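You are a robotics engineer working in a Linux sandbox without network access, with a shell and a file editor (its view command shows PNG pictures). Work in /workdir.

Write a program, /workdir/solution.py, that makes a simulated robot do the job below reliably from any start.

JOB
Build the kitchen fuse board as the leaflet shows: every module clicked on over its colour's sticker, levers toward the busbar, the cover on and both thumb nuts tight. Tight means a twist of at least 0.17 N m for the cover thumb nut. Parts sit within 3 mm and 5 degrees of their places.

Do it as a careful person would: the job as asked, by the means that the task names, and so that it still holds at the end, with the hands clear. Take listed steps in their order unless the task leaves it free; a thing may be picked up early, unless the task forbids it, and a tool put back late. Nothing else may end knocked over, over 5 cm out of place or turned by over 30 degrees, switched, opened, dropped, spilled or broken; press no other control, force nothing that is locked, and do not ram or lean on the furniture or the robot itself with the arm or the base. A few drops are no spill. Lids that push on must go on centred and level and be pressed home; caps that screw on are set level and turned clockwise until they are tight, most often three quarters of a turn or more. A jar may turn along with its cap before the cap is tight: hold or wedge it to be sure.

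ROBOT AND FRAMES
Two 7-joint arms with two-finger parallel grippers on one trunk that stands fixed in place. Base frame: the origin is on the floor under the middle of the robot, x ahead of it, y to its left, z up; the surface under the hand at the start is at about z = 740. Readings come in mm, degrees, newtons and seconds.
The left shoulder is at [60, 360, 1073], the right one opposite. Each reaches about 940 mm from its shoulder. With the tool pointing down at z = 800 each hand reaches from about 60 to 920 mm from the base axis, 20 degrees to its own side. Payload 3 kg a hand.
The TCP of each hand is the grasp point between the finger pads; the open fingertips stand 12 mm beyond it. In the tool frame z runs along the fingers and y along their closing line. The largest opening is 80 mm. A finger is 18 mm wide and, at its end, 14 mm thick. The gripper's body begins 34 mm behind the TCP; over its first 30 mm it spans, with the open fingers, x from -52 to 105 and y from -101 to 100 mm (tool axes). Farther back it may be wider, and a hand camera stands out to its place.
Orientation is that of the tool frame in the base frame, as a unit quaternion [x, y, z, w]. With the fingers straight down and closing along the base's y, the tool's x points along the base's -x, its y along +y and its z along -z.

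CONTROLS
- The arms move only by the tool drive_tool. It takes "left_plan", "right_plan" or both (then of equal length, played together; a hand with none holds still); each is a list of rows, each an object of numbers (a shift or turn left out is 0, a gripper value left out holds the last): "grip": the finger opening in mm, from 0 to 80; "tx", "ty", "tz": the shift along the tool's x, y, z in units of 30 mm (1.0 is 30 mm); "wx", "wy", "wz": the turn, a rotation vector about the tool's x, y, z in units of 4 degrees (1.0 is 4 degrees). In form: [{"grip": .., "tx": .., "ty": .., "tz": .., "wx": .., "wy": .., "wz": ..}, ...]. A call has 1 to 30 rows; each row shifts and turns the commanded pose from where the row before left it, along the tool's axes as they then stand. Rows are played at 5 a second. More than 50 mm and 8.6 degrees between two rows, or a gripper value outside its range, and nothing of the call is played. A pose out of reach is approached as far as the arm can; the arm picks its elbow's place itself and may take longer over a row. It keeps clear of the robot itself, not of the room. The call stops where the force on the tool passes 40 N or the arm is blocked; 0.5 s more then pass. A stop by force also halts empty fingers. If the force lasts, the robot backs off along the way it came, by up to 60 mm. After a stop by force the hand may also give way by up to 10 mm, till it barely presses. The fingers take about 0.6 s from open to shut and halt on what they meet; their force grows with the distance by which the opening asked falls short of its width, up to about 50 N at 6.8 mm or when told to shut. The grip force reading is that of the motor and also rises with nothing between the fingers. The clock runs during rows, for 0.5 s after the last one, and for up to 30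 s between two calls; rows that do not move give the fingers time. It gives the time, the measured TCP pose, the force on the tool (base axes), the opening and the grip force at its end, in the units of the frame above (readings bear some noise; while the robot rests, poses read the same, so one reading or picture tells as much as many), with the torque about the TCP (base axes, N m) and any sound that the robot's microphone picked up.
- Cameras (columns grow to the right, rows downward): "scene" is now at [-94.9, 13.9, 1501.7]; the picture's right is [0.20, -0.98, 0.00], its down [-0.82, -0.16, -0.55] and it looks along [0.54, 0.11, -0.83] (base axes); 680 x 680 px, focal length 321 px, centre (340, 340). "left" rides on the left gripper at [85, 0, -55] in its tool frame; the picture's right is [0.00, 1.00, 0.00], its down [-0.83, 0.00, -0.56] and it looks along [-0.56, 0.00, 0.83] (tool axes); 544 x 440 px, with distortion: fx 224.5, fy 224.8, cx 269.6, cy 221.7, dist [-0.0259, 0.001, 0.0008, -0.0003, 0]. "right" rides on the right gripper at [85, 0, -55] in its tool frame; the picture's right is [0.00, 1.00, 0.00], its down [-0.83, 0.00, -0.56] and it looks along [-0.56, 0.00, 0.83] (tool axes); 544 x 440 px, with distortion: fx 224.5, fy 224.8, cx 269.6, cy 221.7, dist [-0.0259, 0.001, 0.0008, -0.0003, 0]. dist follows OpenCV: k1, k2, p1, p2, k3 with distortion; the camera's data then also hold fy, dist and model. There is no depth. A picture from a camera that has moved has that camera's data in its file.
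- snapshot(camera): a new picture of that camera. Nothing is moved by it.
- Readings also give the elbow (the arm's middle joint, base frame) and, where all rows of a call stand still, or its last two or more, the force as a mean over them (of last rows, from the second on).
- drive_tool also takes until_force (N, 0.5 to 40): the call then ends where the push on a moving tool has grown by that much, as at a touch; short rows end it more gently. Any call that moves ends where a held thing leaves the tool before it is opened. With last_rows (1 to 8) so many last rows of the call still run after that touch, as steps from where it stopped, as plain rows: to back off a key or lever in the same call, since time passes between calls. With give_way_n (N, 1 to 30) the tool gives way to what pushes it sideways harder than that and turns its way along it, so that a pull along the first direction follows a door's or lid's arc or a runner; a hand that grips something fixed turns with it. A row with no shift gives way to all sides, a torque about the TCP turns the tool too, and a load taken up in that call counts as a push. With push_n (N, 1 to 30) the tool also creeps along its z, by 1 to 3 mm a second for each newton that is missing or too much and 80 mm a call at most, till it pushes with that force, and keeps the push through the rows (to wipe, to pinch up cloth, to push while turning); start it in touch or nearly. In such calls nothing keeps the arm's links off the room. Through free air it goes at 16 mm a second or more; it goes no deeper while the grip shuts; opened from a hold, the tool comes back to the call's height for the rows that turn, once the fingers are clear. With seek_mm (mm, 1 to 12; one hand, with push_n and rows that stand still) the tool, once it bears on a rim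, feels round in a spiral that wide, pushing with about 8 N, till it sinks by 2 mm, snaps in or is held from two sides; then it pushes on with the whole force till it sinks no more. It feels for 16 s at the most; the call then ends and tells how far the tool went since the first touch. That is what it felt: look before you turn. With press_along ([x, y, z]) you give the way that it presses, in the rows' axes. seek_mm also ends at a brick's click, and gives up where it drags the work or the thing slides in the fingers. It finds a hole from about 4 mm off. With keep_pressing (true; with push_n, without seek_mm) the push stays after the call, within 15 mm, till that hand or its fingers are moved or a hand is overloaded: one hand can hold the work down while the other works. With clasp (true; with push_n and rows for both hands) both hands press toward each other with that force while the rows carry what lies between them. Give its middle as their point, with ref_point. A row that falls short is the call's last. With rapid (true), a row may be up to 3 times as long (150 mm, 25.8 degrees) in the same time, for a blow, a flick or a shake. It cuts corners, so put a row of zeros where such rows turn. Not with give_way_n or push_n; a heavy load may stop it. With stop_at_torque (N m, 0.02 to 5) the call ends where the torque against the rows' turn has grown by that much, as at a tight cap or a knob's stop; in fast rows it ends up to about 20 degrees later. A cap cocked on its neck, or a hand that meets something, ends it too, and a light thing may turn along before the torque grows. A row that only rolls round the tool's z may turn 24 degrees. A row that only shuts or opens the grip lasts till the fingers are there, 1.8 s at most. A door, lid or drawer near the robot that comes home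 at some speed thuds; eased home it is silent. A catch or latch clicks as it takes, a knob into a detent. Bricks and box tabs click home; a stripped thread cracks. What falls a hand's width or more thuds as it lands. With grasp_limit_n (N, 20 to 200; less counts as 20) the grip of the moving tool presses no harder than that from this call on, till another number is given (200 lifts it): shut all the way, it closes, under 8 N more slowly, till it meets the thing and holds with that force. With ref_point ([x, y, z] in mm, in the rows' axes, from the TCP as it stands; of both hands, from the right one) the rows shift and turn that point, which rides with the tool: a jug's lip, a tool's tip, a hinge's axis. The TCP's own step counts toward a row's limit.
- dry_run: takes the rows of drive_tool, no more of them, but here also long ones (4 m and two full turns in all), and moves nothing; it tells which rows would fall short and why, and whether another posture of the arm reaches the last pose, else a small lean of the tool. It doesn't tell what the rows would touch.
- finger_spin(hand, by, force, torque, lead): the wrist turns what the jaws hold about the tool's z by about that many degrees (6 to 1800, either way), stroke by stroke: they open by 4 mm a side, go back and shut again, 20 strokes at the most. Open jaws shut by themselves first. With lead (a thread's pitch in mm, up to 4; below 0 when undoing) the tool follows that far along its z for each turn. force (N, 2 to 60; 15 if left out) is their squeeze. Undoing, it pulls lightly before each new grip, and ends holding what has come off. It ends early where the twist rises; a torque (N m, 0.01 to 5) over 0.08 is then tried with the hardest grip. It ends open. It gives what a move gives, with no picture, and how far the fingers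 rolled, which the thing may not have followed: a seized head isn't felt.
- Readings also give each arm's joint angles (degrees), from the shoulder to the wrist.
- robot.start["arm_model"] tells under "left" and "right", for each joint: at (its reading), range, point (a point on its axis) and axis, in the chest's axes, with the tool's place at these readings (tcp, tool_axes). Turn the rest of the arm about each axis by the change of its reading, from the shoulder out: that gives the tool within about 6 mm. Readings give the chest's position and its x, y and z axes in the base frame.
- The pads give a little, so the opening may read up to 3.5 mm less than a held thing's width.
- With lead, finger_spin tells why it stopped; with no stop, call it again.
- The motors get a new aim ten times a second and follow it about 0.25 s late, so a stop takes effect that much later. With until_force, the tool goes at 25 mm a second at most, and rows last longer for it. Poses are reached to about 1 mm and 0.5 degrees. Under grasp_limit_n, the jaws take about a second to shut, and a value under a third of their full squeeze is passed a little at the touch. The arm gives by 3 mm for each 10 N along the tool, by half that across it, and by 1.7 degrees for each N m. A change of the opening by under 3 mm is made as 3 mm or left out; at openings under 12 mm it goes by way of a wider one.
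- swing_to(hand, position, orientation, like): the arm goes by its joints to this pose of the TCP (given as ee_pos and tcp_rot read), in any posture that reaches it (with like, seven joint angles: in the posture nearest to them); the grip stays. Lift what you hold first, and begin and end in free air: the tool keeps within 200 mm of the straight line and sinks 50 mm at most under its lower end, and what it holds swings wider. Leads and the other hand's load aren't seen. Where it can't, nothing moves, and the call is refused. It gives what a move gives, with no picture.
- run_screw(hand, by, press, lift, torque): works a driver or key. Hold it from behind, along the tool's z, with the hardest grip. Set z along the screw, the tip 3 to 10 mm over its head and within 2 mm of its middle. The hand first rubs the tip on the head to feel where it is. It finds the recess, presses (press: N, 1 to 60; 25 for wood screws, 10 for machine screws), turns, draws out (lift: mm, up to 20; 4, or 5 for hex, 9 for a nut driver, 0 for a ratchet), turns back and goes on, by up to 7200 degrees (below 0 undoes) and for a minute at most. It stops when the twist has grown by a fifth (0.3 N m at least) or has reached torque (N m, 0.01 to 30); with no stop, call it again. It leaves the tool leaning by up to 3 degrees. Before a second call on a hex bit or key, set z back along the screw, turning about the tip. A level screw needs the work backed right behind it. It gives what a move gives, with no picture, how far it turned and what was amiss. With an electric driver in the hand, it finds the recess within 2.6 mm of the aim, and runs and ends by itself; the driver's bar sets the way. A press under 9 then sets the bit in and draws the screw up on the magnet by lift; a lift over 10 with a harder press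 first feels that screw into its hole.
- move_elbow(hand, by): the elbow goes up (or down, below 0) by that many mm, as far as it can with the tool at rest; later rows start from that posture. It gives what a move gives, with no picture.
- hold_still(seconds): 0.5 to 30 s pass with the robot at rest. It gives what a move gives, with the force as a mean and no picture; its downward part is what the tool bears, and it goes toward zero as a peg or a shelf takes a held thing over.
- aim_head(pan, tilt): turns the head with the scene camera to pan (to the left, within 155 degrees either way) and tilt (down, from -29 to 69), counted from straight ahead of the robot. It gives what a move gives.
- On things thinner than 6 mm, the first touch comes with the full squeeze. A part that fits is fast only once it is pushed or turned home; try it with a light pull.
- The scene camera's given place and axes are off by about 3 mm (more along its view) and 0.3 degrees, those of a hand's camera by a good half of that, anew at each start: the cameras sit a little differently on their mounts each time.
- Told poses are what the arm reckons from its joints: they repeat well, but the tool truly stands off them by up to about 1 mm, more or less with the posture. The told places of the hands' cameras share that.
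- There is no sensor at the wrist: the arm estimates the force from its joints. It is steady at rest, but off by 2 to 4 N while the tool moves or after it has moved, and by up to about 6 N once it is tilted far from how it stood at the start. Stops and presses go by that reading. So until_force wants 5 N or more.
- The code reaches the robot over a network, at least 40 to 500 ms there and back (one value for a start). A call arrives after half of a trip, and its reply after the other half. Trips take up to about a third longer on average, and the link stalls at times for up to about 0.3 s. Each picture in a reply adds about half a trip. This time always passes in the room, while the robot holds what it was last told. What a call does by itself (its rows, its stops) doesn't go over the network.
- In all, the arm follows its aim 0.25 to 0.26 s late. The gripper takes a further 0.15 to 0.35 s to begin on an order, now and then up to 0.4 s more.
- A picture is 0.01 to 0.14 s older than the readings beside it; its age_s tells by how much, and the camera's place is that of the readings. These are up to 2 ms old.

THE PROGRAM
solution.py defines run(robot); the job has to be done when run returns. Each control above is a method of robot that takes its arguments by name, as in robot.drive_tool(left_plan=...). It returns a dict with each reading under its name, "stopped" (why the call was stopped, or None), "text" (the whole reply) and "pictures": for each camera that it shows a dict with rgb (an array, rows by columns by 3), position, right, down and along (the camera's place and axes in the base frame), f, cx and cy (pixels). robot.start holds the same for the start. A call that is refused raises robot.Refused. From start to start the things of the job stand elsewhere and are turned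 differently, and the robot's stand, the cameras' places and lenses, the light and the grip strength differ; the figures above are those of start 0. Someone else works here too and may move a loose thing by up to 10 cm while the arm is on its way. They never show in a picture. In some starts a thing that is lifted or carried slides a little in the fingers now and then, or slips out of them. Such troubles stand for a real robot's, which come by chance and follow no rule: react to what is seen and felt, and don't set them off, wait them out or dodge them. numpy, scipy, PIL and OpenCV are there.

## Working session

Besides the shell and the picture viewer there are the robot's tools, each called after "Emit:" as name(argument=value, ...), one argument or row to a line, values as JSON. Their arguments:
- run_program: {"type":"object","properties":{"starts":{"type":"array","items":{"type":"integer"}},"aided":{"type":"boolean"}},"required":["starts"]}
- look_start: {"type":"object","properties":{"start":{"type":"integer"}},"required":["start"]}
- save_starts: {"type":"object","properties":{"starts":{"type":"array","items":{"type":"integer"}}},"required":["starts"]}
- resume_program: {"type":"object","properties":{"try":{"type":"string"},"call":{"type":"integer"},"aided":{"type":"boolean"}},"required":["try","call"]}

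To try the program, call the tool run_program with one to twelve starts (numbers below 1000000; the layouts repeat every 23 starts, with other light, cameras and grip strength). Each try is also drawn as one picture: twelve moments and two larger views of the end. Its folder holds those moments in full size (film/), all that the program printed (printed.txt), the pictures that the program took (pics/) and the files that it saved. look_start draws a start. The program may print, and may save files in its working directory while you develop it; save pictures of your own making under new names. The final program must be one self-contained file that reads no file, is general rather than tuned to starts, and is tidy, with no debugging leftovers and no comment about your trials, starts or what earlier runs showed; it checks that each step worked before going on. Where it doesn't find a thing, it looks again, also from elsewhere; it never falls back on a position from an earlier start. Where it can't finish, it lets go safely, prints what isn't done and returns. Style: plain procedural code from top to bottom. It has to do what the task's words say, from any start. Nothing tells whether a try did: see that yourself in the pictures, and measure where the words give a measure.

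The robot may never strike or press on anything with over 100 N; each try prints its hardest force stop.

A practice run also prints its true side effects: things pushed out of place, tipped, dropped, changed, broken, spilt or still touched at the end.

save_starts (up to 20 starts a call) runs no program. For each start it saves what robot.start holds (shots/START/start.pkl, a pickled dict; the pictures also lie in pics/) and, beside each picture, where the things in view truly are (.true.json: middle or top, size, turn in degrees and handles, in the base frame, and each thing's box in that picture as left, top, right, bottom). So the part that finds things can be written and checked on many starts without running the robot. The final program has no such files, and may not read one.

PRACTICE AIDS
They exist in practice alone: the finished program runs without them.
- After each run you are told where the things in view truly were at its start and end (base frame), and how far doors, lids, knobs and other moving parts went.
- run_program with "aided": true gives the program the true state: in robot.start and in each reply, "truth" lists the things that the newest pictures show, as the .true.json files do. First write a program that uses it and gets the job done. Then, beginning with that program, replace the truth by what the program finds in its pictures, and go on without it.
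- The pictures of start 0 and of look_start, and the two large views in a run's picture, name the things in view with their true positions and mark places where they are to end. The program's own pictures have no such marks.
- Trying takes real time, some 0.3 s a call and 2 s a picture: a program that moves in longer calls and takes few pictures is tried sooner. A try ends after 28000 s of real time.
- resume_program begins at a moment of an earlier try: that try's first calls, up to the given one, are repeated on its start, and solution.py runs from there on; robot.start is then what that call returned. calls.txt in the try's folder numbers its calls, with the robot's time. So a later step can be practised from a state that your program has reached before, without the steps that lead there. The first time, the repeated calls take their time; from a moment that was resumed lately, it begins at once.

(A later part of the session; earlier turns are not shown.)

```bash
cd /workdir && cat src/40_arm.py src/50_obstacles.py
```

```text
# ---------------------------------------------------------------- arm kinematics

def forward(hand, joints):
    """Tool poses, joint axes and joint places for an array of joint readings."""
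    model = JOB['arms'][hand]
    pose = np.tile(JOB['chest'], (len(joints), 1, 1))
    axes, places = [], []
    for k in range(7):
        axis, point = np.array(model['axis'][k]), np.array(model['point'][k])
        axes.append(pose[:, :3, :3] @ axis)
        places.append(pose[:, :3, :3] @ point + pose[:, :3, 3])
        step = np.tile(np.eye(4), (len(joints), 1, 1))
        turn = np.outer(joints[:, k] - model['at'][k], axis / np.linalg.norm(axis))
        step[:, :3, :3] = Rotation.from_rotvec(turn, degrees=True).as_matrix()
        step[:, :3, 3] = point - step[:, :3, :3] @ point
        pose = pose @ step
    tool = np.eye(4)
    tool[:3, :3], tool[:3, 3] = np.array(model['tool_axes']).T, model['tcp']
    return pose @ tool, np.stack(axes, 1), np.stack(places, 1)


def bearing(hand, tool):
    offset = tool[..., :2, 3] - [SHOULDER[0], SIDE[hand] * SHOULDER[1]]
    return np.degrees(np.arctan2(offset[..., 1], offset[..., 0]))


def stretch(hand, tool):
    """How far from its shoulder the wrist has to be for the tool to have that pose."""
    offset = np.multiply(SHOULDER, (1, SIDE[hand], 1)) - tool[..., :3, 3] + 207 * tool[..., :3, 2]
    along = (offset * tool[..., :3, 2]).sum(-1)
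    return np.hypot(along, np.sqrt((offset ** 2).sum(-1) - along ** 2) - 88)


def inverse(hand, tools):
    """Elbow-up joint angles for an array of tool poses, and how easy each is (degrees to spare, below 0: out of reach)."""
    low, high = np.array(JOB['arms'][hand]['range']).T
    low, high = np.maximum(low, EASY_LOW), np.minimum(high, EASY_HIGH)
    azimuth, yaw = bearing(hand, tools), yaw_pitch(tools)[0]
    joints = np.tile([0.0, 25, 0, 105, 0, 50, 0], (len(tools), 1))
    joints[:, 0] = -SIDE[hand] * azimuth
    middle = (low[6] + high[6]) / 2
    joints[:, 6] = middle + wrap(SIDE[hand] * (yaw - azimuth) - middle)
    for _ in range(25):
        pose, axes, places = forward(hand, joints)
        miss = np.c_[(tools[:, :3, 3] - pose[:, :3, 3]) / 300,
                     np.radians(rotation_vector(tools[:, :3, :3] @ np.swapaxes(pose[:, :3, :3], 1, 2)))]
        jacobian = np.concatenate([np.cross(axes, pose[:, None, :3, 3] - places) / 300, axes], 2)
        jacobian[:, 2] = 0
        normal = np.swapaxes(jacobian, 1, 2) @ jacobian + 0.002 * np.eye(6)
        step = np.degrees(jacobian @ np.linalg.solve(normal, miss[..., None]))[..., 0]
        joints = np.clip(joints + step * np.minimum(1, 20 / (abs(step).max(1, keepdims=True) + 1e-9)), low, high)
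    spare = np.minimum(joints - low, high - joints).min(1)
    return joints, np.where(np.linalg.norm(miss, axis=1) < 0.005, spare, -1.0)


# ---------------------------------------------------------------- moving

def call(control, **arguments):
    try:
        JOB['reply'] = getattr(JOB['robot'], control)(**arguments)
    except JOB['robot'].Refused as refusal:
        JOB['reply'] = dict(JOB['reply'], stopped='refused', text=str(refusal))
    JOB['sounds'] += ''.join(line for line in JOB['reply']['text'].splitlines() if line.startswith('heard'))
    log_call(control, arguments)  #dev


def tool_now(hand):
    pose = frame(JOB['reply'][hand + '_ee_pos'])
    pose[:3, :3] = Rotation.from_quat(JOB['reply'][hand + '_tcp_rot']).as_matrix()
    return pose


def joints_now(hand):
    return np.array(JOB['reply'][hand + '_joint angles'])


def opening(hand):
    return JOB['reply'][hand + '_opening']


def force_now(hand):
    return np.array(JOB['reply'][hand + '_contact_force'])


def rows_through(poses):
    rows = []
    for here, there in zip(poses, poses[1:]):
        step = np.linalg.inv(here) @ there
        values = np.r_[step[:3, 3] / 30, rotation_vector(step) / 4]
        rows.append(dict(zip(('tx', 'ty', 'tz', 'wx', 'wy', 'wz'), map(float, values))))
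    return rows


def line(start, end, step=45.0, roll=None):
    """Poses along a straight line; roll is the turn about the vertical, where it is not the shortest."""
    if roll is None:
        roll = wrap(yaw_pitch(end)[0] - yaw_pitch(start)[0])
    rest = rotation_vector(np.linalg.inv(flat(0, 0, 0, roll) @ start) @ end)
    shift = end[:3, 3] - start[:3, 3]
    count = int(max(1, np.ceil(np.linalg.norm(shift) / step), np.ceil(np.hypot(roll, np.linalg.norm(rest)) / 8.0)))
    poses = []
    for share in np.linspace(0, 1, count + 1):
        pose = flat(0, 0, 0, roll * share) @ start @ frame(turn=rest * share)
        pose[:3, 3] = start[:3, 3] + shift * share
        poses.append(pose)
    return poses


def drive(hand, poses, grip=None, **options):
    """Plays a path; True if it ran to its end."""
    rows = rows_through(poses)
    if grip is not None:
        rows[0]['grip'] = float(grip)
    for first in range(0, len(rows), 30):
        call('drive_tool', **{hand + '_plan': rows[first:first + 30]}, **options)
        if JOB['reply']['stopped'] or 'out of reach' in JOB['reply']['text']:
            return False
    return True


def move(hand, goal, step=45.0, **options):
    return drive(hand, line(tool_now(hand), goal, step), **options)


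def set_grip(hand, width, **options):
    call('drive_tool', **{hand + '_plan': [{'grip': float(width)}]}, **options)


def settle(hand, goal, within=0.7):
    """Aims at the goal again until the tool stands there."""
    for _ in range(4):
        if not move(hand, goal):
            return False
        if np.linalg.norm(tool_now(hand)[:3, 3] - goal[:3, 3]) < within:
            break
    return True


def lower(hand, goal, least, touch=6):
    """Lets the tool down to the least height over the goal, or until it bears; gives the height it got to."""
    rest, aim = force_now(hand)[2], tool_now(hand)[2, 3] - goal[2, 3]
    while aim > least and force_now(hand)[2] < rest + touch:
        step = max(4, 0.6 * (aim - least))
        aim = max(least, aim - step)
        if not move(hand, raised(goal, aim), step=min(5, step / 2), until_force=touch):
            break
    return tool_now(hand)[2, 3] - goal[2, 3]


def press(hand, most):
    """Pushes straight down, giving way sideways, until something snaps in or the force is reached; then eases off."""
    start, shift, snaps = tool_now(hand)[:3, 3], np.zeros(3), JOB['sounds'].count('snap')
    inward = -flat(0, 0, 0, bearing(hand, tool_now(hand)))[:2, 0]
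    for _ in range(20):
        push = force_now(hand)
        note('     push', push, 'z %.1f' % (tool_now(hand)[2, 3] - start[2]))  #dev
        if push[2] > most or JOB['sounds'].count('snap') > snaps:
            break
        depth = np.clip((most - push[2]) / 2.5, 0.8, 2.5)
        step = np.append(0.2 * depth * inward * (push[2] > 3) + np.clip(0.08 * push[:2], -1, 1), -depth)
        if not move(hand, frame(step) @ tool_now(hand)):
            return
        shift += step
    move(hand, frame(tool_now(hand)[:3, 3] - start - shift) @ tool_now(hand))


def swing(hand, goal, joints, straight):
    """Swings to the goal. Where the arm finds no way, it is led there in a straight line or along its joints' way."""
    quaternion = Rotation.from_matrix(goal[:3, :3]).as_quat()
    call('swing_to', hand=hand, position=goal[:3, 3].tolist(), orientation=quaternion.tolist(), like=joints.tolist())
    if JOB['reply']['stopped'] != 'refused':
        return not JOB['reply']['stopped']
    count = int(abs(joints - joints_now(hand)) @ [0.4, 0.4, 0.4, 0.3, 0.15, 0.15, 0.15]) + 2
    by_joints = forward(hand, np.linspace(joints_now(hand), joints, count))[0]
    note('swing refused', joints_now(hand), joints, count, straight)  #dev
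    return drive(hand, line_to(hand, goal) if straight else by_joints) and move(hand, goal)


def line_to(hand, goal):
    """Poses along a straight line to the goal, turning the way that keeps the wrist within its range."""
    start, joints = tool_now(hand), inverse(hand, goal[None])[0][0]
    expected = SIDE[hand] * (joints[6] - joints_now(hand)[6]) + bearing(hand, goal) - bearing(hand, start)
    return line(start, goal, roll=expected + wrap(yaw_pitch(goal)[0] - yaw_pitch(start)[0] - expected))


def move_both(goals):
    rows = {hand: rows_through(line_to(hand, goal)) for hand, goal in goals.items()}
    count = max(map(len, rows.values())) + 1
    rows = {hand: part + [{}] * (count - len(part)) for hand, part in rows.items()}
    for first in range(0, count, 30):
        call('drive_tool', **{hand + '_plan': part[first:first + 30] for hand, part in rows.items()})

# ---------------------------------------------------------------- what stands in the way

def footprint(thing, low, step):
    outline = (apply(thing['pose'], MODELS[thing['kind']]['edges'])[:, :2] - low) / step
    return cv2.convexHull(np.round(outline).astype(np.int32))


def top_of(thing):
    return apply(thing['pose'], MODELS[thing['kind']]['edges'])[:, 2].max() - JOB['table']


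def behind_foot(points):
    """How far the points of the leaflet's footprint lie behind its foot, the long side toward the middle of the table."""
    turns = np.radians(np.arange(360))
    ways = np.c_[np.cos(turns), np.sin(turns)]
    depths = points @ ways[ways @ (points.mean(0) - [550, 0]) > 0].T
    depths -= depths.min(0)
    return depths[:, depths.mean(0).argmin()]


def strangers(views, things, over_table):
    """Top points of all else that stands on the table: what no view sees past, apart from the known things."""
    step, low = 2 * CELL, np.array(AREA[0])
    over_table = over_table[::2, ::2]
    floors = []
    for view in views:
        floor = np.where(memberships(view)[..., 0] > 110, 1, 0).astype(np.uint8)
        floor = np.where(cv2.erode(floor, np.ones((2, 2), np.uint8)) > 0, 255, 0).astype(np.uint8)
        for thing in sorted(things, key=top_of):
            pixels, depth = project(view, apply(thing['pose'], corners(grown(MODELS[thing['kind']]['boxes'], 2))))
            if depth.min() > 30:
                shape = np.zeros_like(floor)
                for box in pixels.reshape(-1, 8, 2):
                    cv2.fillConvexPoly(shape, cv2.convexHull(box.astype(np.int32)), int(255 - top_of(thing)))
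                floor = np.maximum(floor, shape)
        floors.append(floor * (open_pixels(view) > 0))
    heights = np.full(over_table.shape, TALLEST, np.float32)
    for height in range(TALLEST - 10, -1, -10):
        votes = sum((plane_picture(view, floor, low, heights.shape[::-1], step, height) >= max(255 - height, 150)).astype(int)
                    for view, floor in zip(views, floors))
        heights[votes >= 2] = height
    known = np.zeros(heights.shape, np.uint8)
    for thing in sorted(things, key=top_of):
        cv2.fillConvexPoly(known, footprint(thing, low, step), int(top_of(thing)) + 20)
    heights[(heights <= cv2.dilate(known, np.ones((9, 9), np.uint8))) | (cv2.erode(over_table, np.ones((5, 5), np.uint8)) == 0)] = 0
    heights = cv2.dilate(cv2.morphologyEx(heights, cv2.MORPH_OPEN, np.ones((3, 3), np.uint8)), np.ones((2, 2), np.uint8))
    rows, columns = np.nonzero(heights)
    points = np.c_[low[0] + columns * step, low[1] + rows * step, heights[rows, columns]]
    labels = cv2.connectedComponents((heights > 0).astype(np.uint8))[1][rows, columns]
    leaflet = labels == np.bincount(labels, points[:, 2], 1).argmax()
    if leaflet.sum() * step ** 2 > 40000:
        points[leaflet, 2] = np.minimum(points[leaflet, 2], 20 + LEAFLET_SLOPE * behind_foot(points[leaflet, :2]))
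    return points + [0, 0, JOB['table']]


def top_points(thing):
    model = MODELS[thing['kind']]
    return apply(thing['pose'], np.concatenate([model['edges'], model['faces'][model['normals'] @ thing['pose'][2, :3] > 0.5]]))


def others_than(*things):
    return [other for other in JOB['things'] if all(other['number'] != thing['number'] for thing in things)]


def obstacles(things):
    """Points that stand for columns down to the table."""
    return np.concatenate([JOB['strangers'], *map(top_points, things)])


def clearance(pose, boxes, points, most=MARGINS[0]):
    """By how much the boxes, let down from above to that pose, miss the points."""
    extent = apply(pose, corners(grown(boxes, most)))
    low, high = extent.min(0), extent.max(0)
    points = points[(points[:, 2] > low[2]) & (points[:, 0] > low[0]) & (points[:, 0] < high[0])]
    local = apply(np.linalg.inv(pose), points[(points[:, 1] > low[1]) & (points[:, 1] < high[1])])
    for margin in MARGINS:
        if margin <= most:
            local = local[crosses(local, -pose[2, :3], grown(boxes, margin), 1000)]
            if not len(local):
                return margin
    return 0


def hand_clearance(tool, gap, points):
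    body = clearance(tool, body_boxes(), points)
    return min(body, clearance(tool, finger_boxes(gap), points)) if body > 0.6 else 0


def arm_clearance(hand, joints, points):
    """By how much wrist and forearm, as a chain of balls, miss the table and the points."""
    tool, axes, places = (part[0] for part in forward(hand, joints[None]))
    elbow, wrist = places[3], places[5]
    balls = [(tool[:3, 3] - 200 * tool[:3, 2], 58), (wrist + 70 * axes[5], 58), (wrist - 70 * axes[5], 58), (wrist, 62)]
    balls += [(wrist + share * (elbow - wrist), 85) for share in (0.3, 0.55, 0.8, 1.0)]
    least = np.inf
    for centre, radius in balls:
        near = points[points[:, 2] > centre[2] - radius - 30] - centre
        near[:, 2] = np.minimum(near[:, 2], 0)
        least = min(least, centre[2] - JOB['table'] - radius, np.linalg.norm(near, axis=1).min(initial=np.inf) - radius + JOB['leeway'])
    return least


def free_spots(points, radius):
    """Open places on the table, the roomiest first."""
    low = np.array(AREA[0])
    free = JOB['over table'].copy()
    cells = np.round((points[:, :2] - low) / CELL).astype(int)
    cells = cells[((cells >= 0) & (cells < free.shape[::-1])).all(1)]
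    inland = cv2.distanceTransform(np.pad(free, 1), cv2.DIST_L2, 5)[1:-1, 1:-1] * CELL
    free[:] = 1
    free[cells[:, 1], cells[:, 0]] = 0
    room = np.minimum(cv2.distanceTransform(free, cv2.DIST_L2, 5) * CELL, 130) * (inland > radius + 25)
    rows, columns = np.indices(room.shape)
    x, y = low[0] + columns * CELL, low[1] + rows * CELL
    worth = np.where((room > radius + 12) & (x < 820), room - 0.15 * np.hypot(x - 480, y) + 100, 0)
    spots = []
    while len(spots) < 12 and worth.max() > 0:
        best = np.unravel_index(worth.argmax(), worth.shape)
        spots.append((x[best], y[best], room[best]))
        worth[np.hypot(x - x[best], y - y[best]) < 60] = 0
    return spots
```

```bash
cd /workdir && cat src/60_plan.py
```

```text
# ---------------------------------------------------------------- choosing hands and grasps
# A grasp is the tool's pose in the frame of the thing. A site is a block with the axis across which the fingers close.

def sites(kind):
    if kind.endswith('module'):
        half = MODELS[kind]['boxes'][0, 1, 0]
        return [(block(half, 22.5, (48, 66)), 1), (block(half, 22.5, (20, 66)), 0), (block(half, (-3, 17), (6, 66)), 2)]
    if kind.endswith(' bar'):
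        return [(block(7, 27, (0, 22)), 1), (block(7, 12, (0, 22)), 0), (block(4, 20, (0, 32.8)), 2)]
    return {'end stop': [(block(4.5, 24, (6, 38)), 1), (block(4.5, 12, (6, 38)), 0), (block(4.5, 8, (6, 38)), 2),
                         *((block(4.5, span, (0, 38)), 2) for span in ((18, 24), (-24, -18)))],
            'grommet': [(block(6, 15, (0, 23)), axis) for axis in range(3)],
            'busbar': [(block(about(-1, 11), (-3.65, 12.25), (18, 27)), 1), (block(10, 3.75, (0, 27)), 2)],
            'nut': [(block(12, 3, (3, 16)), 0)],
            'cover': [*((block(9, span, (16, 28)), 1) for span in ((23, 80), (-80, -23))),
                      *((block(span, 9, (16, 28)), 0) for span in ((99.6, 125), (-125, -99.6)))]}[kind]


def tools_at(site, yaw, pitch, least, spare):
    """Tool poses that bring the least area of the pads onto the site and miss the table, each with its worth, the best first."""
    pad = np.stack(np.meshgrid(np.arange(-8.0, 9, 2), [0], np.arange(-4.5, 11, 2)), -1).reshape(-1, 3)
    middle, found = hand_pose((*site.mean(0)[:2], site[1, 2]), yaw, pitch), []
    lowest = max(spare - over_table(middle, finger_boxes(0)), 3 - over_table(middle, body_boxes()))
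    for offset in range(-10, 17 if pitch > 40 else 11, 2):
        for rise in (-8, -4.5, -1.5, 1.5, 3.5, 5.5, 8) if spare == SPARE else (lowest + 0.1,):
            tool = middle.copy()
            tool[:3, 3] += offset * np.cos(np.radians(yaw)), offset * np.sin(np.radians(yaw)), rise
            touch = apply(tool, pad)
            area = 4.0 * ((touch > site[0]) & (touch < site[1])).all(1).sum()
            if area >= least and rise > lowest:
                found.append((10 * min(1, area / 130) ** 0.5 - 0.2 * abs(offset) - 0.05 * abs(rise) - 0.05 * abs(pitch), tool))
    return sorted(found, key=lambda entry: -entry[0])


def misses(tool, width, own, spare=SPARE):
    """Whether the open hand gets down to that pose past the table and the points of the thing itself."""
    fingers = finger_boxes(width + 5)
    return (over_table(tool, fingers) > spare and over_table(tool, body_boxes()) > 3 and -46 < yaw_pitch(tool)[1] < 61
            and clearance(tool, np.concatenate([fingers, body_boxes()]), own, 1.5) == 1.5)


def own_grasps(kind, turn):
    """For a thing resting that way: groups of like grasps that miss the table and the thing itself, the best first."""
    key = MODELS[kind]['boxes'].tobytes(), turn
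    if key not in GRASPS:
        pose = raised(resting(kind, turn), JOB['table'])
        own, GRASPS[key] = top_points({'kind': kind, 'pose': pose}), []
        least, spare = (16, SKIM) if kind in ('busbar', 'nut') and turn in ENDS + TOP else (130 if kind == 'cover' else 28, SPARE)
        for number, ((box, _), axis) in enumerate(sites(kind)):
            site, width = np.sort(apply(pose, box), 0), box[1, axis] - box[0, axis]
            heading = np.degrees(np.arctan2(-pose[0, axis], pose[1, axis]))
            for yaw in (heading, heading + 180) if abs(pose[2, axis]) < 0.5 else ():
                for pitch in UPRIGHT_PITCHES if turn in UPRIGHT else LYING_PITCHES:
                    group = [{'worth': worth - number, 'grasp': np.linalg.inv(pose) @ tool, 'width': width, 'site': number}
                             for worth, tool in tools_at(site, yaw, pitch, least, spare) if misses(tool, width, own, spare)]
                    for spin in (0, 30, 60, 90, 120, 150) if kind == 'nut' and turn in UPRIGHT else (0,):
                        GRASPS[key] += [[dict(hold, grasp=flat(0, 0, 0, spin) @ hold['grasp']) for hold in group]] if group else []
    return GRASPS[key]


def pinch_places(thing, tool):
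    """For the tool turned so: shifts at which both pads meet the thing squarely, be it by its edges; the widths and worths there."""
    model = MODELS[thing['kind']]
    points = apply(np.linalg.inv(tool) @ thing['pose'], np.concatenate([model['edges'], model['faces']]))
    low = points.min(0)[::2] - 9
    cells = tuple(np.int32((points[:, ::2] - low) / 1.5).T)
    sides = np.full((2, *np.max(cells, 1) + 7), -200, np.float32)
    np.maximum.at(sides[0], cells, points[:, 1])
    np.maximum.at(sides[1], cells, -points[:, 1])
    outer, inner = (np.array([cv2.dilate(side, np.ones((size, size), np.uint8)) for side in sides]) for size in (13, 9))
    covered = cv2.blur(np.float32(cv2.morphologyEx(sides[0], cv2.MORPH_CLOSE, np.ones((3, 3), np.uint8)) > -200), (12, 12))
    widths, slopes = outer.sum(0), (outer - inner).sum(0)
    good = np.nonzero((widths > 5) & (widths < 66) & (slopes < 1.5) & (covered > 0.08))
    x, z = (np.transpose(good) * 1.5 + low + (0.75, -2.5)).T
    shifts = np.c_[x, (outer[0] - outer[1])[good] / 2, z]
    return shifts, widths[good], 10 * np.minimum(1, 2.5 * covered[good]) ** 0.5 - 0.1 * np.linalg.norm(shifts, axis=1) - 2 * slopes[good]


def pinches(thing):
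    """Groups of grasps with a level closing line, deep ones and shallow ones, for a thing that lies awkwardly or far off."""
    own, groups = top_points(thing), []
    for yaw in range(0, 360, 10):
        for pitch in (0, 15, -15, 30, -30, 45, -45, 55):
            middle = hand_pose(centre_of(thing), yaw, pitch)
            shifts, widths, worths = pinch_places(thing, middle)
            tools = np.tile(middle, (len(shifts), 1, 1))
            tools[:, :3, 3] = apply(middle, shifts)
            usable = (np.minimum(*(stretch(hand, tools) for hand in SIDE)) < STRETCH) & (tools[:, 2, 3] > JOB['table'] + FINGERTIP)
            order = [k for k in np.argsort(-worths) if usable[k]]
            groups.append([{'worth': worths[k] - 0.05 * abs(pitch) - 4, 'grasp': np.linalg.inv(thing['pose']) @ tools[k], 'width': widths[k],
                            'play': min(8, widths[k] / 3)} for k in order[::len(order) // 12 + 1] if misses(tools[k], widths[k], own)])
    return groups


def ways_to_take(thing):
    """Groups of grasps for the thing as it rests or leans."""
    if rests_flat(thing):
        return own_grasps(thing['kind'], turn_of(thing)) + thing.get('pinches', [])
    own, groups = top_points(thing), [group for turn in turns_near(thing)[:3] for group in own_grasps(thing['kind'], turn)]
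    return [[hold for hold in group if misses(thing['pose'] @ hold['grasp'], hold['width'], own)] for group in groups] + thing.get('pinches', [])


def reach(hand, tools, points):
    """For each tool pose the degrees that the arm has to spare there and just above; below 0 where it cannot go."""
    joints, spare = inverse(hand, np.concatenate([tools, raised(tools, 90)]))
    spare = spare.reshape(2, -1).min(0)
    wrists = tools[:, :2, 3] - 300 * tools[:, :2, 2]
    apart = np.hypot(wrists[:, 0] - SHOULDER[0], wrists[:, 1] + SIDE[hand] * SHOULDER[1]) > 225
    apart &= SIDE[hand] * wrists[:, 1] > -SHOULDER[1] - 0.5 * (wrists[:, 0] - 300)
    return np.array([s if free and s > 2 and arm_clearance(hand, q, points) > 4 else -1 for q, s, free in zip(joints, spare, apart)])


def opening_for(tool, width, points):
    """The finger opening that leaves most room on both sides of the fingers, and that room."""
    best = 0, 0
    for slack in (7, 4.5, 3):
        room = min(slack, hand_clearance(tool, width + 2 * slack, points))
        best = max(best, (room, width + 2 * slack))
        if room == slack:
            break
    return best


def on_rail(kind):
    return kind.endswith('module') or kind == 'end stop'


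def outward(seat):
    """The way along the rail that leads away from what is on it already."""
    return -1 if seat[0, 3] < RAIL[0][1] else 1


def aside(kind, seat, gap):
    """The seat, moved along the rail away from the neighbour that is on it already."""
    if kind == 'end stop':
        gap = 0.5 + 0.5 * gap if seat[0, 3] > 0 else -0.4 - 0.35 * gap
    return frame((gap * (on_rail(kind) and kind != 'red module'), 0, 0)) @ seat


def seat_room(kind, seat, hold, points):
    """The clearance of the hand where it brings the thing into the case and where it lets go. A leaning hand needs more."""
    before, after = (raised(JOB['case']['pose'] @ aside(kind, seat, gap), LET_GO.get(kind, 0)) @ hold['grasp'] for gap in (GAP, 0))
    pitch = abs(yaw_pitch(after)[1])
    if abs(after[2, 1]) > 0.3 or pitch > (1 if kind in ('nut', 'cover') else 38):
        return 0
    room = min(hand_clearance(tool, hold['width'] + slack, points) for tool, slack in ((before, 0), (after, 0), (after, RELEASE)))
    return room if room >= 1.5 or pitch < 10 else 0


def best_of(group, rate):
    """The grasp of a group with the highest worth once rate (0 to 6, or None) is added."""
    best = None
    for hold in group:
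        if best and hold['worth'] + 6 <= best['worth']:
            break
        rated = rate(hold)
        if rated and (not best or rated['worth'] > best['worth']):
            best = rated
    return best


def around(points, centre, extra):
    """Those of the points that a hand at the centre may meet."""
    return points[np.hypot(*(points[:, :2] - centre[:2]).T) < 175 + extra]


def takeable(thing, hold, points):
    tool = thing['pose'] @ hold['grasp']
    short = STRETCH - min(stretch(hand, tool) for hand in SIDE)
    room, gap = opening_for(tool, hold['width'], points) if short > 0 else (0, 0)
    return dict(hold, gap=gap, worth=hold['worth'] + 0.6 * min(room, 5) + 0.3 * min(short - 20, 0)) if room >= 1.5 else None


def failures(hand, tool):
    """How often in this step a move has failed that began with about that pose of that hand."""
    return sum(other == hand and np.linalg.norm(tool[:3, 3] - pose[:3, 3]) < 20 and np.trace(tool[:3, :3].T @ pose[:3, :3]) > 2.9
               for other, pose in JOB['failed'])


def with_hands(thing, holds, points):
    """The holds once for each hand that reaches both the thing and the hold's goal, if it has one."""
    options, tools = [], np.array([thing['pose'] @ hold['grasp'] for hold in holds])
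    for hand in SIDE if holds else ():
        spare, failed = reach(hand, tools, points), [failures(hand, tool) for tool in tools]
        if 'goal' in holds[0]:
            spare = np.minimum(spare, reach(hand, np.array([hold['goal'] @ hold['grasp'] for hold in holds]), points))
        options += [dict(hold, hand=hand, worth=hold['worth'] + 0.15 * min(s, 25) + 0.5 * (hand == JOB['hand']) - 3 * count)
                    for hold, s, count in zip(holds, spare, failed) if s > 0 and count < 2]
    return sorted(options, key=lambda option: -option['worth'])


def direct_plan(thing, task):
    """One grasp that takes the thing and puts it into the case."""
    if turn_of(thing) not in UPRIGHT or not rests_flat(thing):
        return None
    holds, rooms, points = [], task['rooms'], task['points']
    for seat in task['seats']:
        there, here = (around(points, centre, MODELS[thing['kind']]['radius']) for centre in ((JOB['case']['pose'] @ seat)[:3, 3], centre_of(thing)))

        def rate(hold):
            key = id(seat), id(hold)
            if key not in rooms:
                rooms[key] = seat_room(thing['kind'], seat, hold, there)
            hold = rooms[key] and takeable(thing, hold, here)
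            return hold and dict(hold, seat=seat, goal=JOB['case']['pose'] @ seat, worth=hold['worth'] + 1.2 * min(rooms[key], 2.5))
        holds += [best_of(group, rate) for group in own_grasps(thing['kind'], UPRIGHT[0]) if group[0]['site'] == 0]
    options = with_hands(thing, [hold for hold in holds if hold], points)
    return options[0] if options else None


def set_downs(thing, turns, points):
    """Ways to take the thing and stand it on an open place, turned one of those ways; the best first."""
    kind, goals = thing['kind'], []
    spots, groups = free_spots(points, MODELS[kind]['radius'] * (0.7 if kind == 'cover' else 1)), ways_to_take(thing)
    for turn in turns:
        rest = raised(resting(kind, turn), JOB['table'])

        def rate(hold):
            tool = rest @ hold['grasp']
            spare = min(over_table(tool, finger_boxes(0)) + 2, over_table(tool, body_boxes()))
            if abs(tool[2, 1]) < (0.5 if 'play' in hold else 0.1) and spare > 3.5 and -46 < yaw_pitch(tool)[1] < 61:
                hold = takeable(thing, hold, points)
                return hold and dict(hold, worth=hold['worth'] + 0.3 * min(spare, 10))
            return None
        holds = [best_of(group, rate) for group in groups]
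        for hold in with_hands(thing, [hold for hold in holds if hold], points)[:5]:
            places = [(flat(x, y, 0, yaw) @ rest, room) for x, y, room in spots for yaw in range(0, 360, 30)]
            if places:
                spare = inverse(hold['hand'], np.array([place for place, _ in places]) @ hold['grasp'])[1]
                goals += [dict(hold, goal=place, worth=hold['worth'] + 0.15 * min(s, 30) + 0.04 * room
                               - 0.012 * np.linalg.norm(place[:2, 3] - (480, SIDE[hold['hand']] * 200)))
                          for (place, room), s in zip(places, spare) if s > 5]
    offered = []
    for option in sorted(goals, key=lambda goal: -goal['worth'])[:600]:
        tool, place = option['goal'] @ option['grasp'], option['goal']
        if (not any(np.linalg.norm(place[:3, 3] - other[:3, 3]) < 90 and np.trace(place[:3, :3].T @ other[:3, :3]) > 2.5 for other in offered)
                and hand_clearance(tool, option['gap'], points) >= 7 and clearance(place, MODELS[kind]['boxes'], points) >= 12
                and reach(option['hand'], tool[None], points)[0] > 0):
            offered.append(place)
            yield option


def plan(thing, task, moves):
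    """The first of so many moves that bring the thing into the case, or None."""
    if moves == 1:
        return direct_plan(thing, task)
    turns = UPRIGHT if moves == 2 else [turn for turn in SIDES + ENDS if turn == turn_of(thing) or turn_of(thing) not in SIDES]
    for _, option in zip(range(12 if moves == 2 else 6), set_downs(thing, turns, task['points'])):
        if plan({'kind': thing['kind'], 'pose': option['goal']}, task, moves - 1):
            return option
    return None


def shortest_plan(things, seats, without=()):
    """One of the things and the first move of its shortest way into the case, or None."""
    tasks = [{'seats': seats, 'points': obstacles(others_than(thing, *without)), 'rooms': {}} for thing in things]
    for moves in (1, 2, 3):
        options = [(thing, plan(thing, task, moves)) for thing, task in zip(things, tasks)]
        options = [entry for entry in options if entry[1]]
        if options:
            return max(options, key=lambda entry: entry[1]['worth'])
    return None


def clearing_plan(thing, seats):
    """A part that keeps the hand from the thing or its seat, and the move that stands it aside, or None."""
    places = np.array([centre_of(thing)[:2], (JOB['case']['pose'] @ seats[0])[:2, 3]])

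    def distance(other):
        return np.linalg.norm(top_points(other)[:, None, :2] - places, axis=2).min()
    near = sorted((other for other in others_than(thing, JOB['case']) if distance(other) < 120), key=lambda other: distance(other) - top_of(other))
    count = next((count for count in range(1, len(near) + 1) if shortest_plan([thing], seats, near[:count])), 0)
    for other in near[:count][::-1]:
        for option in set_downs(other, dict.fromkeys(UPRIGHT + [turn_of(other)]), obstacles(others_than(other))):
            if distance(dict(other, pose=option['goal'])) > 130:
                return other, option
    return None


def fetching_plan(thing, seats):
    """The thing and any move that brings it out into the open, if need be as it leans; or None."""
    turns = turns_near(thing)[:1] if rests_flat(thing) else turns_near(thing)[:3] + [tuple(rotation_vector(thing['pose']))]
    return next(((thing, option) for option in set_downs(thing, turns, obstacles(others_than(thing)))), None)


def next_move(kind, seats):
    """A thing and a move that helps to get one of that kind into its seat, or None. At need any pinch will do, and the arm passes closer by."""
    things = [thing for thing in JOB['things'] if thing['kind'] == kind]
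    things = [thing for thing in things if in_case(thing)] or things
    for need in range(3):
        JOB['leeway'] = 12 * (need == 2)
        if need == 1:
            things = [dict(thing, pinches=pinches(thing)) for thing in things]
        detours = (detour(thing, seats) for detour in (clearing_plan, fetching_plan) for thing in things)
        choice = shortest_plan(things, seats) or next(filter(None, detours), None)
        if choice:
            break
    JOB['leeway'] = 0
    return choice


def steps():
    """The leaflet's order: each kind with the poses, in the case, that it may take there."""
    order = [('grommet', x, 78.5, 7, 90) for x in (-52, 0, 52)]
    order += [('busbar', *BUSBAR, 3, 0), ('neutral bar', *SOCKETS['neutral bar'], 3, 90), ('earth bar', *SOCKETS['earth bar'], 3, 90)]
    order += [(colour + ' module', x, 0, 6, 0) for colour, x, _ in RAIL]
    order += [('end stop', x, 0, 6, 0) for x in (-104, 104)] + [('cover', 0, 0, 30, 0)] + [('nut', x, y, 58, 0) for x, y in STUDS]
    return [(kind, [flat(x, y, z, yaw + turn) for turn in (range(0, 360, 45) if kind == 'nut' else (0, 180) if kind in TWO_WAY else (0,))])
            for kind, x, y, z, yaw in order]
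```

```bash
cd /workdir && cat src/70_survey.py src/80_handle.py
```

```text
# ---------------------------------------------------------------- looking round and getting about

def look(hand):
    picture = JOB['robot'].snapshot(camera=hand)['pictures'][hand]
    log_look(picture, hand)  #dev
    return make_view(picture, hand, JOB['reply'][hand + '_ee_pos'], opening(hand))


def standing():
    """All known things but the one in the hand."""
    return others_than(JOB['load']) if JOB['load'] else JOB['things']


def way_is_clear(hand, start, end, points):
    """Whether hand, arm and load miss everything while the joints go from start to end."""
    joints, load = np.linspace(start, end, int(abs(end - start).max() / 4) + 2), JOB['load']
    for angles, tool in zip(joints, raised(forward(hand, joints)[0], -10)):
        if load:
            pose, boxes = tool @ np.linalg.inv(load['grasp']), MODELS[load['kind']]['boxes']
            if over_table(pose, boxes) < 12 or clearance(pose, boxes, points) < 12:
                return False
        if over_table(tool, body_boxes()) < 30 or hand_clearance(tool, opening(hand), points) < 12 or arm_clearance(hand, angles, points) < 0:
            return False
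    return True


def load_gone():
    return bool(JOB['load']) and abs(opening(JOB['hand']) - JOB['load']['opening']) > 2.5


def rise(hand, goal, least):
    """Goes up until the way to above the goal is clear; gives the pose there and its joint angles."""
    points, lifts = obstacles(standing()), np.arange(0, 361, 30)
    ends, end_spare = inverse(hand, np.array([raised(goal, lift) for lift in lifts]))
    for _ in range(4):
        here = tool_now(hand)
        starts, start_spare = inverse(hand, np.array([raised(here, lift) for lift in lifts]))
        starts[0], start_spare[0] = joints_now(hand), 1
        pairs = sorted(((a, b) for a in np.flatnonzero(start_spare > 0) for b in np.flatnonzero(end_spare > 0)), key=sum)
        clear = (pair for pair in pairs if lifts[pair[1]] >= least and way_is_clear(hand, starts[pair[0]], ends[pair[1]], points))
        first, last = next(clear, pairs[-1] if pairs else (0, 0))
        note('travel', hand, goal[:3, 3], np.round(yaw_pitch(goal)), 'lifts', lifts[first], lifts[last], 'HIGHEST' if not pairs or (first, last) == pairs[-1] else '')  #dev
        if first == 0 or not move(hand, raised(here, lifts[first])):
            break
    return raised(goal, lifts[last]), ends[last]


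def travel(hand, goal):
    """Up, across, and down to the goal, on a higher way if one is barred; True if the tool got there."""
    for retry in range(3):
        above, joints = rise(hand, goal, 60 * retry)
        if not load_gone() and swing(hand, above, joints, straight=retry == 1):
            return move(hand, goal)
        if load_gone():
            break
        move(hand, raised(tool_now(hand), 60))
    return False


def park(hand):
    goal = hand_pose((PARK[0], SIDE[hand] * PARK[1], PARK[2]), 0)
    if np.linalg.norm(tool_now(hand)[:3, 3] - goal[:3, 3]) > 30:
        travel(hand, goal)


def use(hand):
    """Gets the other arm out of the way."""
    park('left' if hand == 'right' else 'right')
    JOB['hand'] = hand


def survey_poses(x, y, yaw, pitch):
    """Each survey looks from slightly different places."""
    x, y = x + 20 * np.cos(2.4 * JOB['surveys']) - 20, y + 45 * np.sin(2.4 * JOB['surveys'])
    return {hand: hand_pose((x, y - 400 * (hand == 'right'), SURVEY_HEIGHT), yaw, pitch) for hand in SIDE}


def survey_pictures():
    """Pictures of the whole table from both hands."""
    if JOB['surveys']:
        for hand in sorted(SIDE, key=lambda hand: hand != JOB['hand']):
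            travel(hand, survey_poses(*SURVEY[0])[hand])
    else:
        move_both({hand: raised(tool_now(hand), max(0, SURVEY_HEIGHT - tool_now(hand)[2, 3])) for hand in SIDE})
    call('drive_tool', left_plan=[{'grip': 80.0}], right_plan=[{'grip': 80.0}])
    views = []
    for station in SURVEY:
        move_both(survey_poses(*station))
        views += [look(hand) for hand in SIDE]
    JOB['surveys'] += 1
    return views


def close_pictures(place):
    """Pictures from low over that place, from as many sides as an arm gets to."""
    points, centre = obstacles(JOB['things']), np.append(place[:2], JOB['table'] + 65)
    tools = np.array([hand_pose(centre, yaw, pitch) @ frame((0, 0, -130)) for yaw in range(0, 360, 30) for pitch in (0, 25, -25, 45)])
    roomy = np.array([hand_clearance(raised(tool, -10), 80, points) >= 12 for tool in tools])
    usable = {hand: tools[roomy & (reach(hand, tools, points) > 8)] for hand in SIDE}
    hand = max(SIDE, key=lambda hand: len(usable[hand]))
    if not len(usable[hand]):
        return []
    eyes = (usable[hand] @ JOB['mounts'][hand])[:, :3, 3] - centre
    wishes = [apply(flat(0, 0, 0, 45 * k), [(-140, 0, 130) if k % 2 else (-80, 0, 180)]) for k in range(8)]
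    chosen = dict.fromkeys(np.linalg.norm(eyes - wish, axis=1).argmin() for wish in wishes)
    use(hand)
    set_grip(hand, 80)
    return [look(hand) for index in chosen if travel(hand, usable[hand][index])]


def learn_cameras(views):
    for hand in SIDE:
        own = [view for view in views if view['hand'] == hand]
        JOB['mounts'][hand] = frame(np.median([calibrate(view) for view in own], 0)) @ JOB['mounts'][hand]
        for view in own:
            view['camera'] = view['tool'] @ JOB['mounts'][hand]
        balance(hand, views)


def survey(doubted=None):
    """Finds the case, the parts that are still to go in, and all else that is in the way. Looks again if one is missing."""
    kinds = ['case'] + [kind for kind, _ in JOB['to do']]
    close = close_pictures(centre_of(doubted)) if doubted else []
    for _ in range(2):
        views = survey_pictures() + close
        if not JOB['tints']:
            learn_cameras(views)
        volume = colour_volume(views, *AREA)
        JOB['over table'] = table_outline(volume)
        trusted = [thing for thing in JOB['things'] if thing is not doubted]
        if close:
            trusted += fallen(doubted['kind'], centre_of(doubted), close, [thing for thing in trusted if thing['merit'] > SURE_MERIT])
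        found = search(volume, views, kinds, trusted)
        JOB['things'] = [dict(thing, number=number) for number, thing in enumerate(found)]
        JOB['case'] = next((thing for thing in JOB['things'] if thing['kind'] == 'case'), None)
        JOB['strangers'] = strangers(views, found, JOB['over table'])
        log_survey(views)  #dev
        if sum(thing['merit'] > SURE_MERIT for thing in found) == len(kinds):
            break
    JOB.setdefault('fixtures', JOB['strangers'])

# ---------------------------------------------------------------- taking, carrying and setting down

def seen_again(thing, view, doubt):
    """Finds the thing within doubt (mm) of its place; gives its pose as the view shows it, or None."""
    around, shifts = nearby(centre_of(thing), others_than(thing), 200), np.arange(-doubt, doubt + 0.1)
    starts = likely_poses(thing, view, around, np.eye(3), (shifts, shifts, [0], [0], [0], shifts[::2]), 2)
    tilt = 0.1 if rests_flat(thing) else 0.7
    fits = [fit(dict(thing, pose=pose), [view], np.array([2, 2, 0.5, tilt, tilt, 4]), around) for pose in [thing['pose'], *starts]]
    merits = [fitted['sharpness'] * (0.2 + 0.8 * colour_match(fitted, [view], around)) for fitted in fits]
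    fitted = fits[np.argmax(merits * np.r_[1.1, np.ones(len(starts))])]
    log_fit('seen', view, thing, fitted, around, merits)  #dev
    if max(merits) < 0.1:
        return None
    thing['pose'] = level(fitted) if rests_flat(thing) else fitted['pose']
    return fitted['pose']


def take(thing, option):
    """Looks at the thing from close by and grips it; True if it is in the hand."""
    hand = option['hand']
    use(hand)
    set_grip(hand, option['gap'])
    if not travel(hand, raised(thing['pose'] @ option['grasp'], 90)) or seen_again(thing, look(hand), 8) is None:
        return False
    seen = seen_again(thing, look(hand), 2) if move(hand, raised(thing['pose'] @ option['grasp'], 28)) else None
    goal = None if seen is None else seen @ option['grasp']
    if goal is not None and settle(hand, raised(goal, 22), 1) and lower(hand, goal, 0, 9) < 1.5 and settle(hand, goal):
        set_grip(hand, 0)
        x, _, z = (np.linalg.inv(goal) @ tool_now(hand))[:3, 3]
        note('gripped', opening(hand), 'of', option['width'], 'off', (np.linalg.inv(goal) @ tool_now(hand))[:3, 3])  #dev
        if -3.5 - option.get('play', 0) < opening(hand) - option['width'] < 2 + option.get('play', 0) / 2:
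            grasp = option['grasp'] @ frame((x, 0, z))
            JOB['load'] = dict(thing, pose=tool_now(hand) @ np.linalg.inv(grasp), grasp=grasp, width=option['width'], opening=opening(hand))
            return True
        set_grip(hand, option['gap'])
    move(hand, raised(tool_now(hand), 60))
    return False


def held():
    """The load where the hand has it now."""
    return dict(JOB['load'], pose=tool_now(JOB['hand']) @ np.linalg.inv(JOB['load']['grasp']))


def see_load(view, refine):
    """Finds the load between the fingers. Unless it is to be refined, its pose is changed only after a slide."""
    load, axes = JOB['load'], view['tool'][:3, :3]
    start = dict(load, pose=view['tool'] @ np.linalg.inv(load['grasp']))
    around, small = nearby(centre_of(start), standing(), 100), load['kind'] in ('grommet', 'nut')
    if showing_edges(view, start, around).sum() < 0.6 * showing_edges(view, start, []).sum():
        return
    freedom = np.array([1.5, 0.4, 1.5, 2 if load['kind'] == 'cover' else 0.3, 0.3 if small else 0.6, 0.3])
    spans = (np.arange(-9, 9.1), [0], np.arange(-3, 15.1), [0], [0] if small else np.arange(-10, 10.1, 2), [0])
    tries = [(start['pose'], freedom * [0.7, 1, 0.7, 1, 0.3, 0.5]), *((pose, freedom) for pose in likely_poses(start, view, around, axes, spans, 3))]
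    fits = [fit(dict(start, pose=pose), [view], free, around, blurs=(1.5, 1, 1, 0.7, 0.7), axes=axes) for pose, free in tries]
    merits = [fitted['sharpness'] * min(fitted['samples'], fits[0]['samples']) for fitted in fits]
    best = np.argmax(merits * np.r_[1.15, np.ones(len(fits) - 1)])
    log_fit('load', view, start, fits[best], around, [fitted['sharpness'] for fitted in fits])  #dev
    if refine or best:
        load['grasp'] = np.linalg.inv(fits[best]['pose']) @ view['tool']


def let_go(gap):
    """Opens the fingers and notes where the load is left."""
    for thing in JOB['things']:
        if thing['number'] == JOB['load']['number']:
            thing['pose'] = level(held())
            JOB['left last'] = dict(thing)
    set_grip(JOB['hand'], gap)
    JOB['load'] = None


def set_down(place, gap):
    """Stands the load at that pose on the table; True if it got there."""
    hand = JOB['hand']
    if not travel(hand, raised(place @ JOB['load']['grasp'], 30)) or load_gone():
        return False
    see_load(look(hand), True)
    goal = place @ JOB['load']['grasp']
    move(hand, raised(goal, 12))
    lower(hand, goal, -4)
    note('set down at %.1f' % (tool_now(hand) - goal)[2, 3], 'over table %.1f %.1f' % (over_table(tool_now(hand), finger_boxes(opening(hand))), over_table(tool_now(hand), body_boxes())))  #dev
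    if load_gone():
        return False
    let_go(gap)
    move(hand, raised(tool_now(hand), 40))
    return True


def put_back(gap):
    """Empties the hand: what it still holds goes back where it came from, or else to an open place."""
    hand, load = JOB['hand'], JOB['load']
    spots = free_spots(obstacles(standing()), MODELS[load['kind']]['radius'])[:4]
    set_grip(hand, 0)
    note('put back', opening(hand))  #dev
    for x, y in [centre_of(load)[:2], *(spot[:2] for spot in spots)]:
        load['opening'] = opening(hand)
        if load['opening'] < 2.5 or set_down(frame((*((x, y) - centre_of(load)[:2]), 0)) @ load['pose'], gap):
            break
    else:
        lower(hand, raised(tool_now(hand), JOB['table'] - tool_now(hand)[2, 3]), 12)
    if JOB['load']:
        let_go(gap)
    move(hand, raised(tool_now(hand), 40))
```

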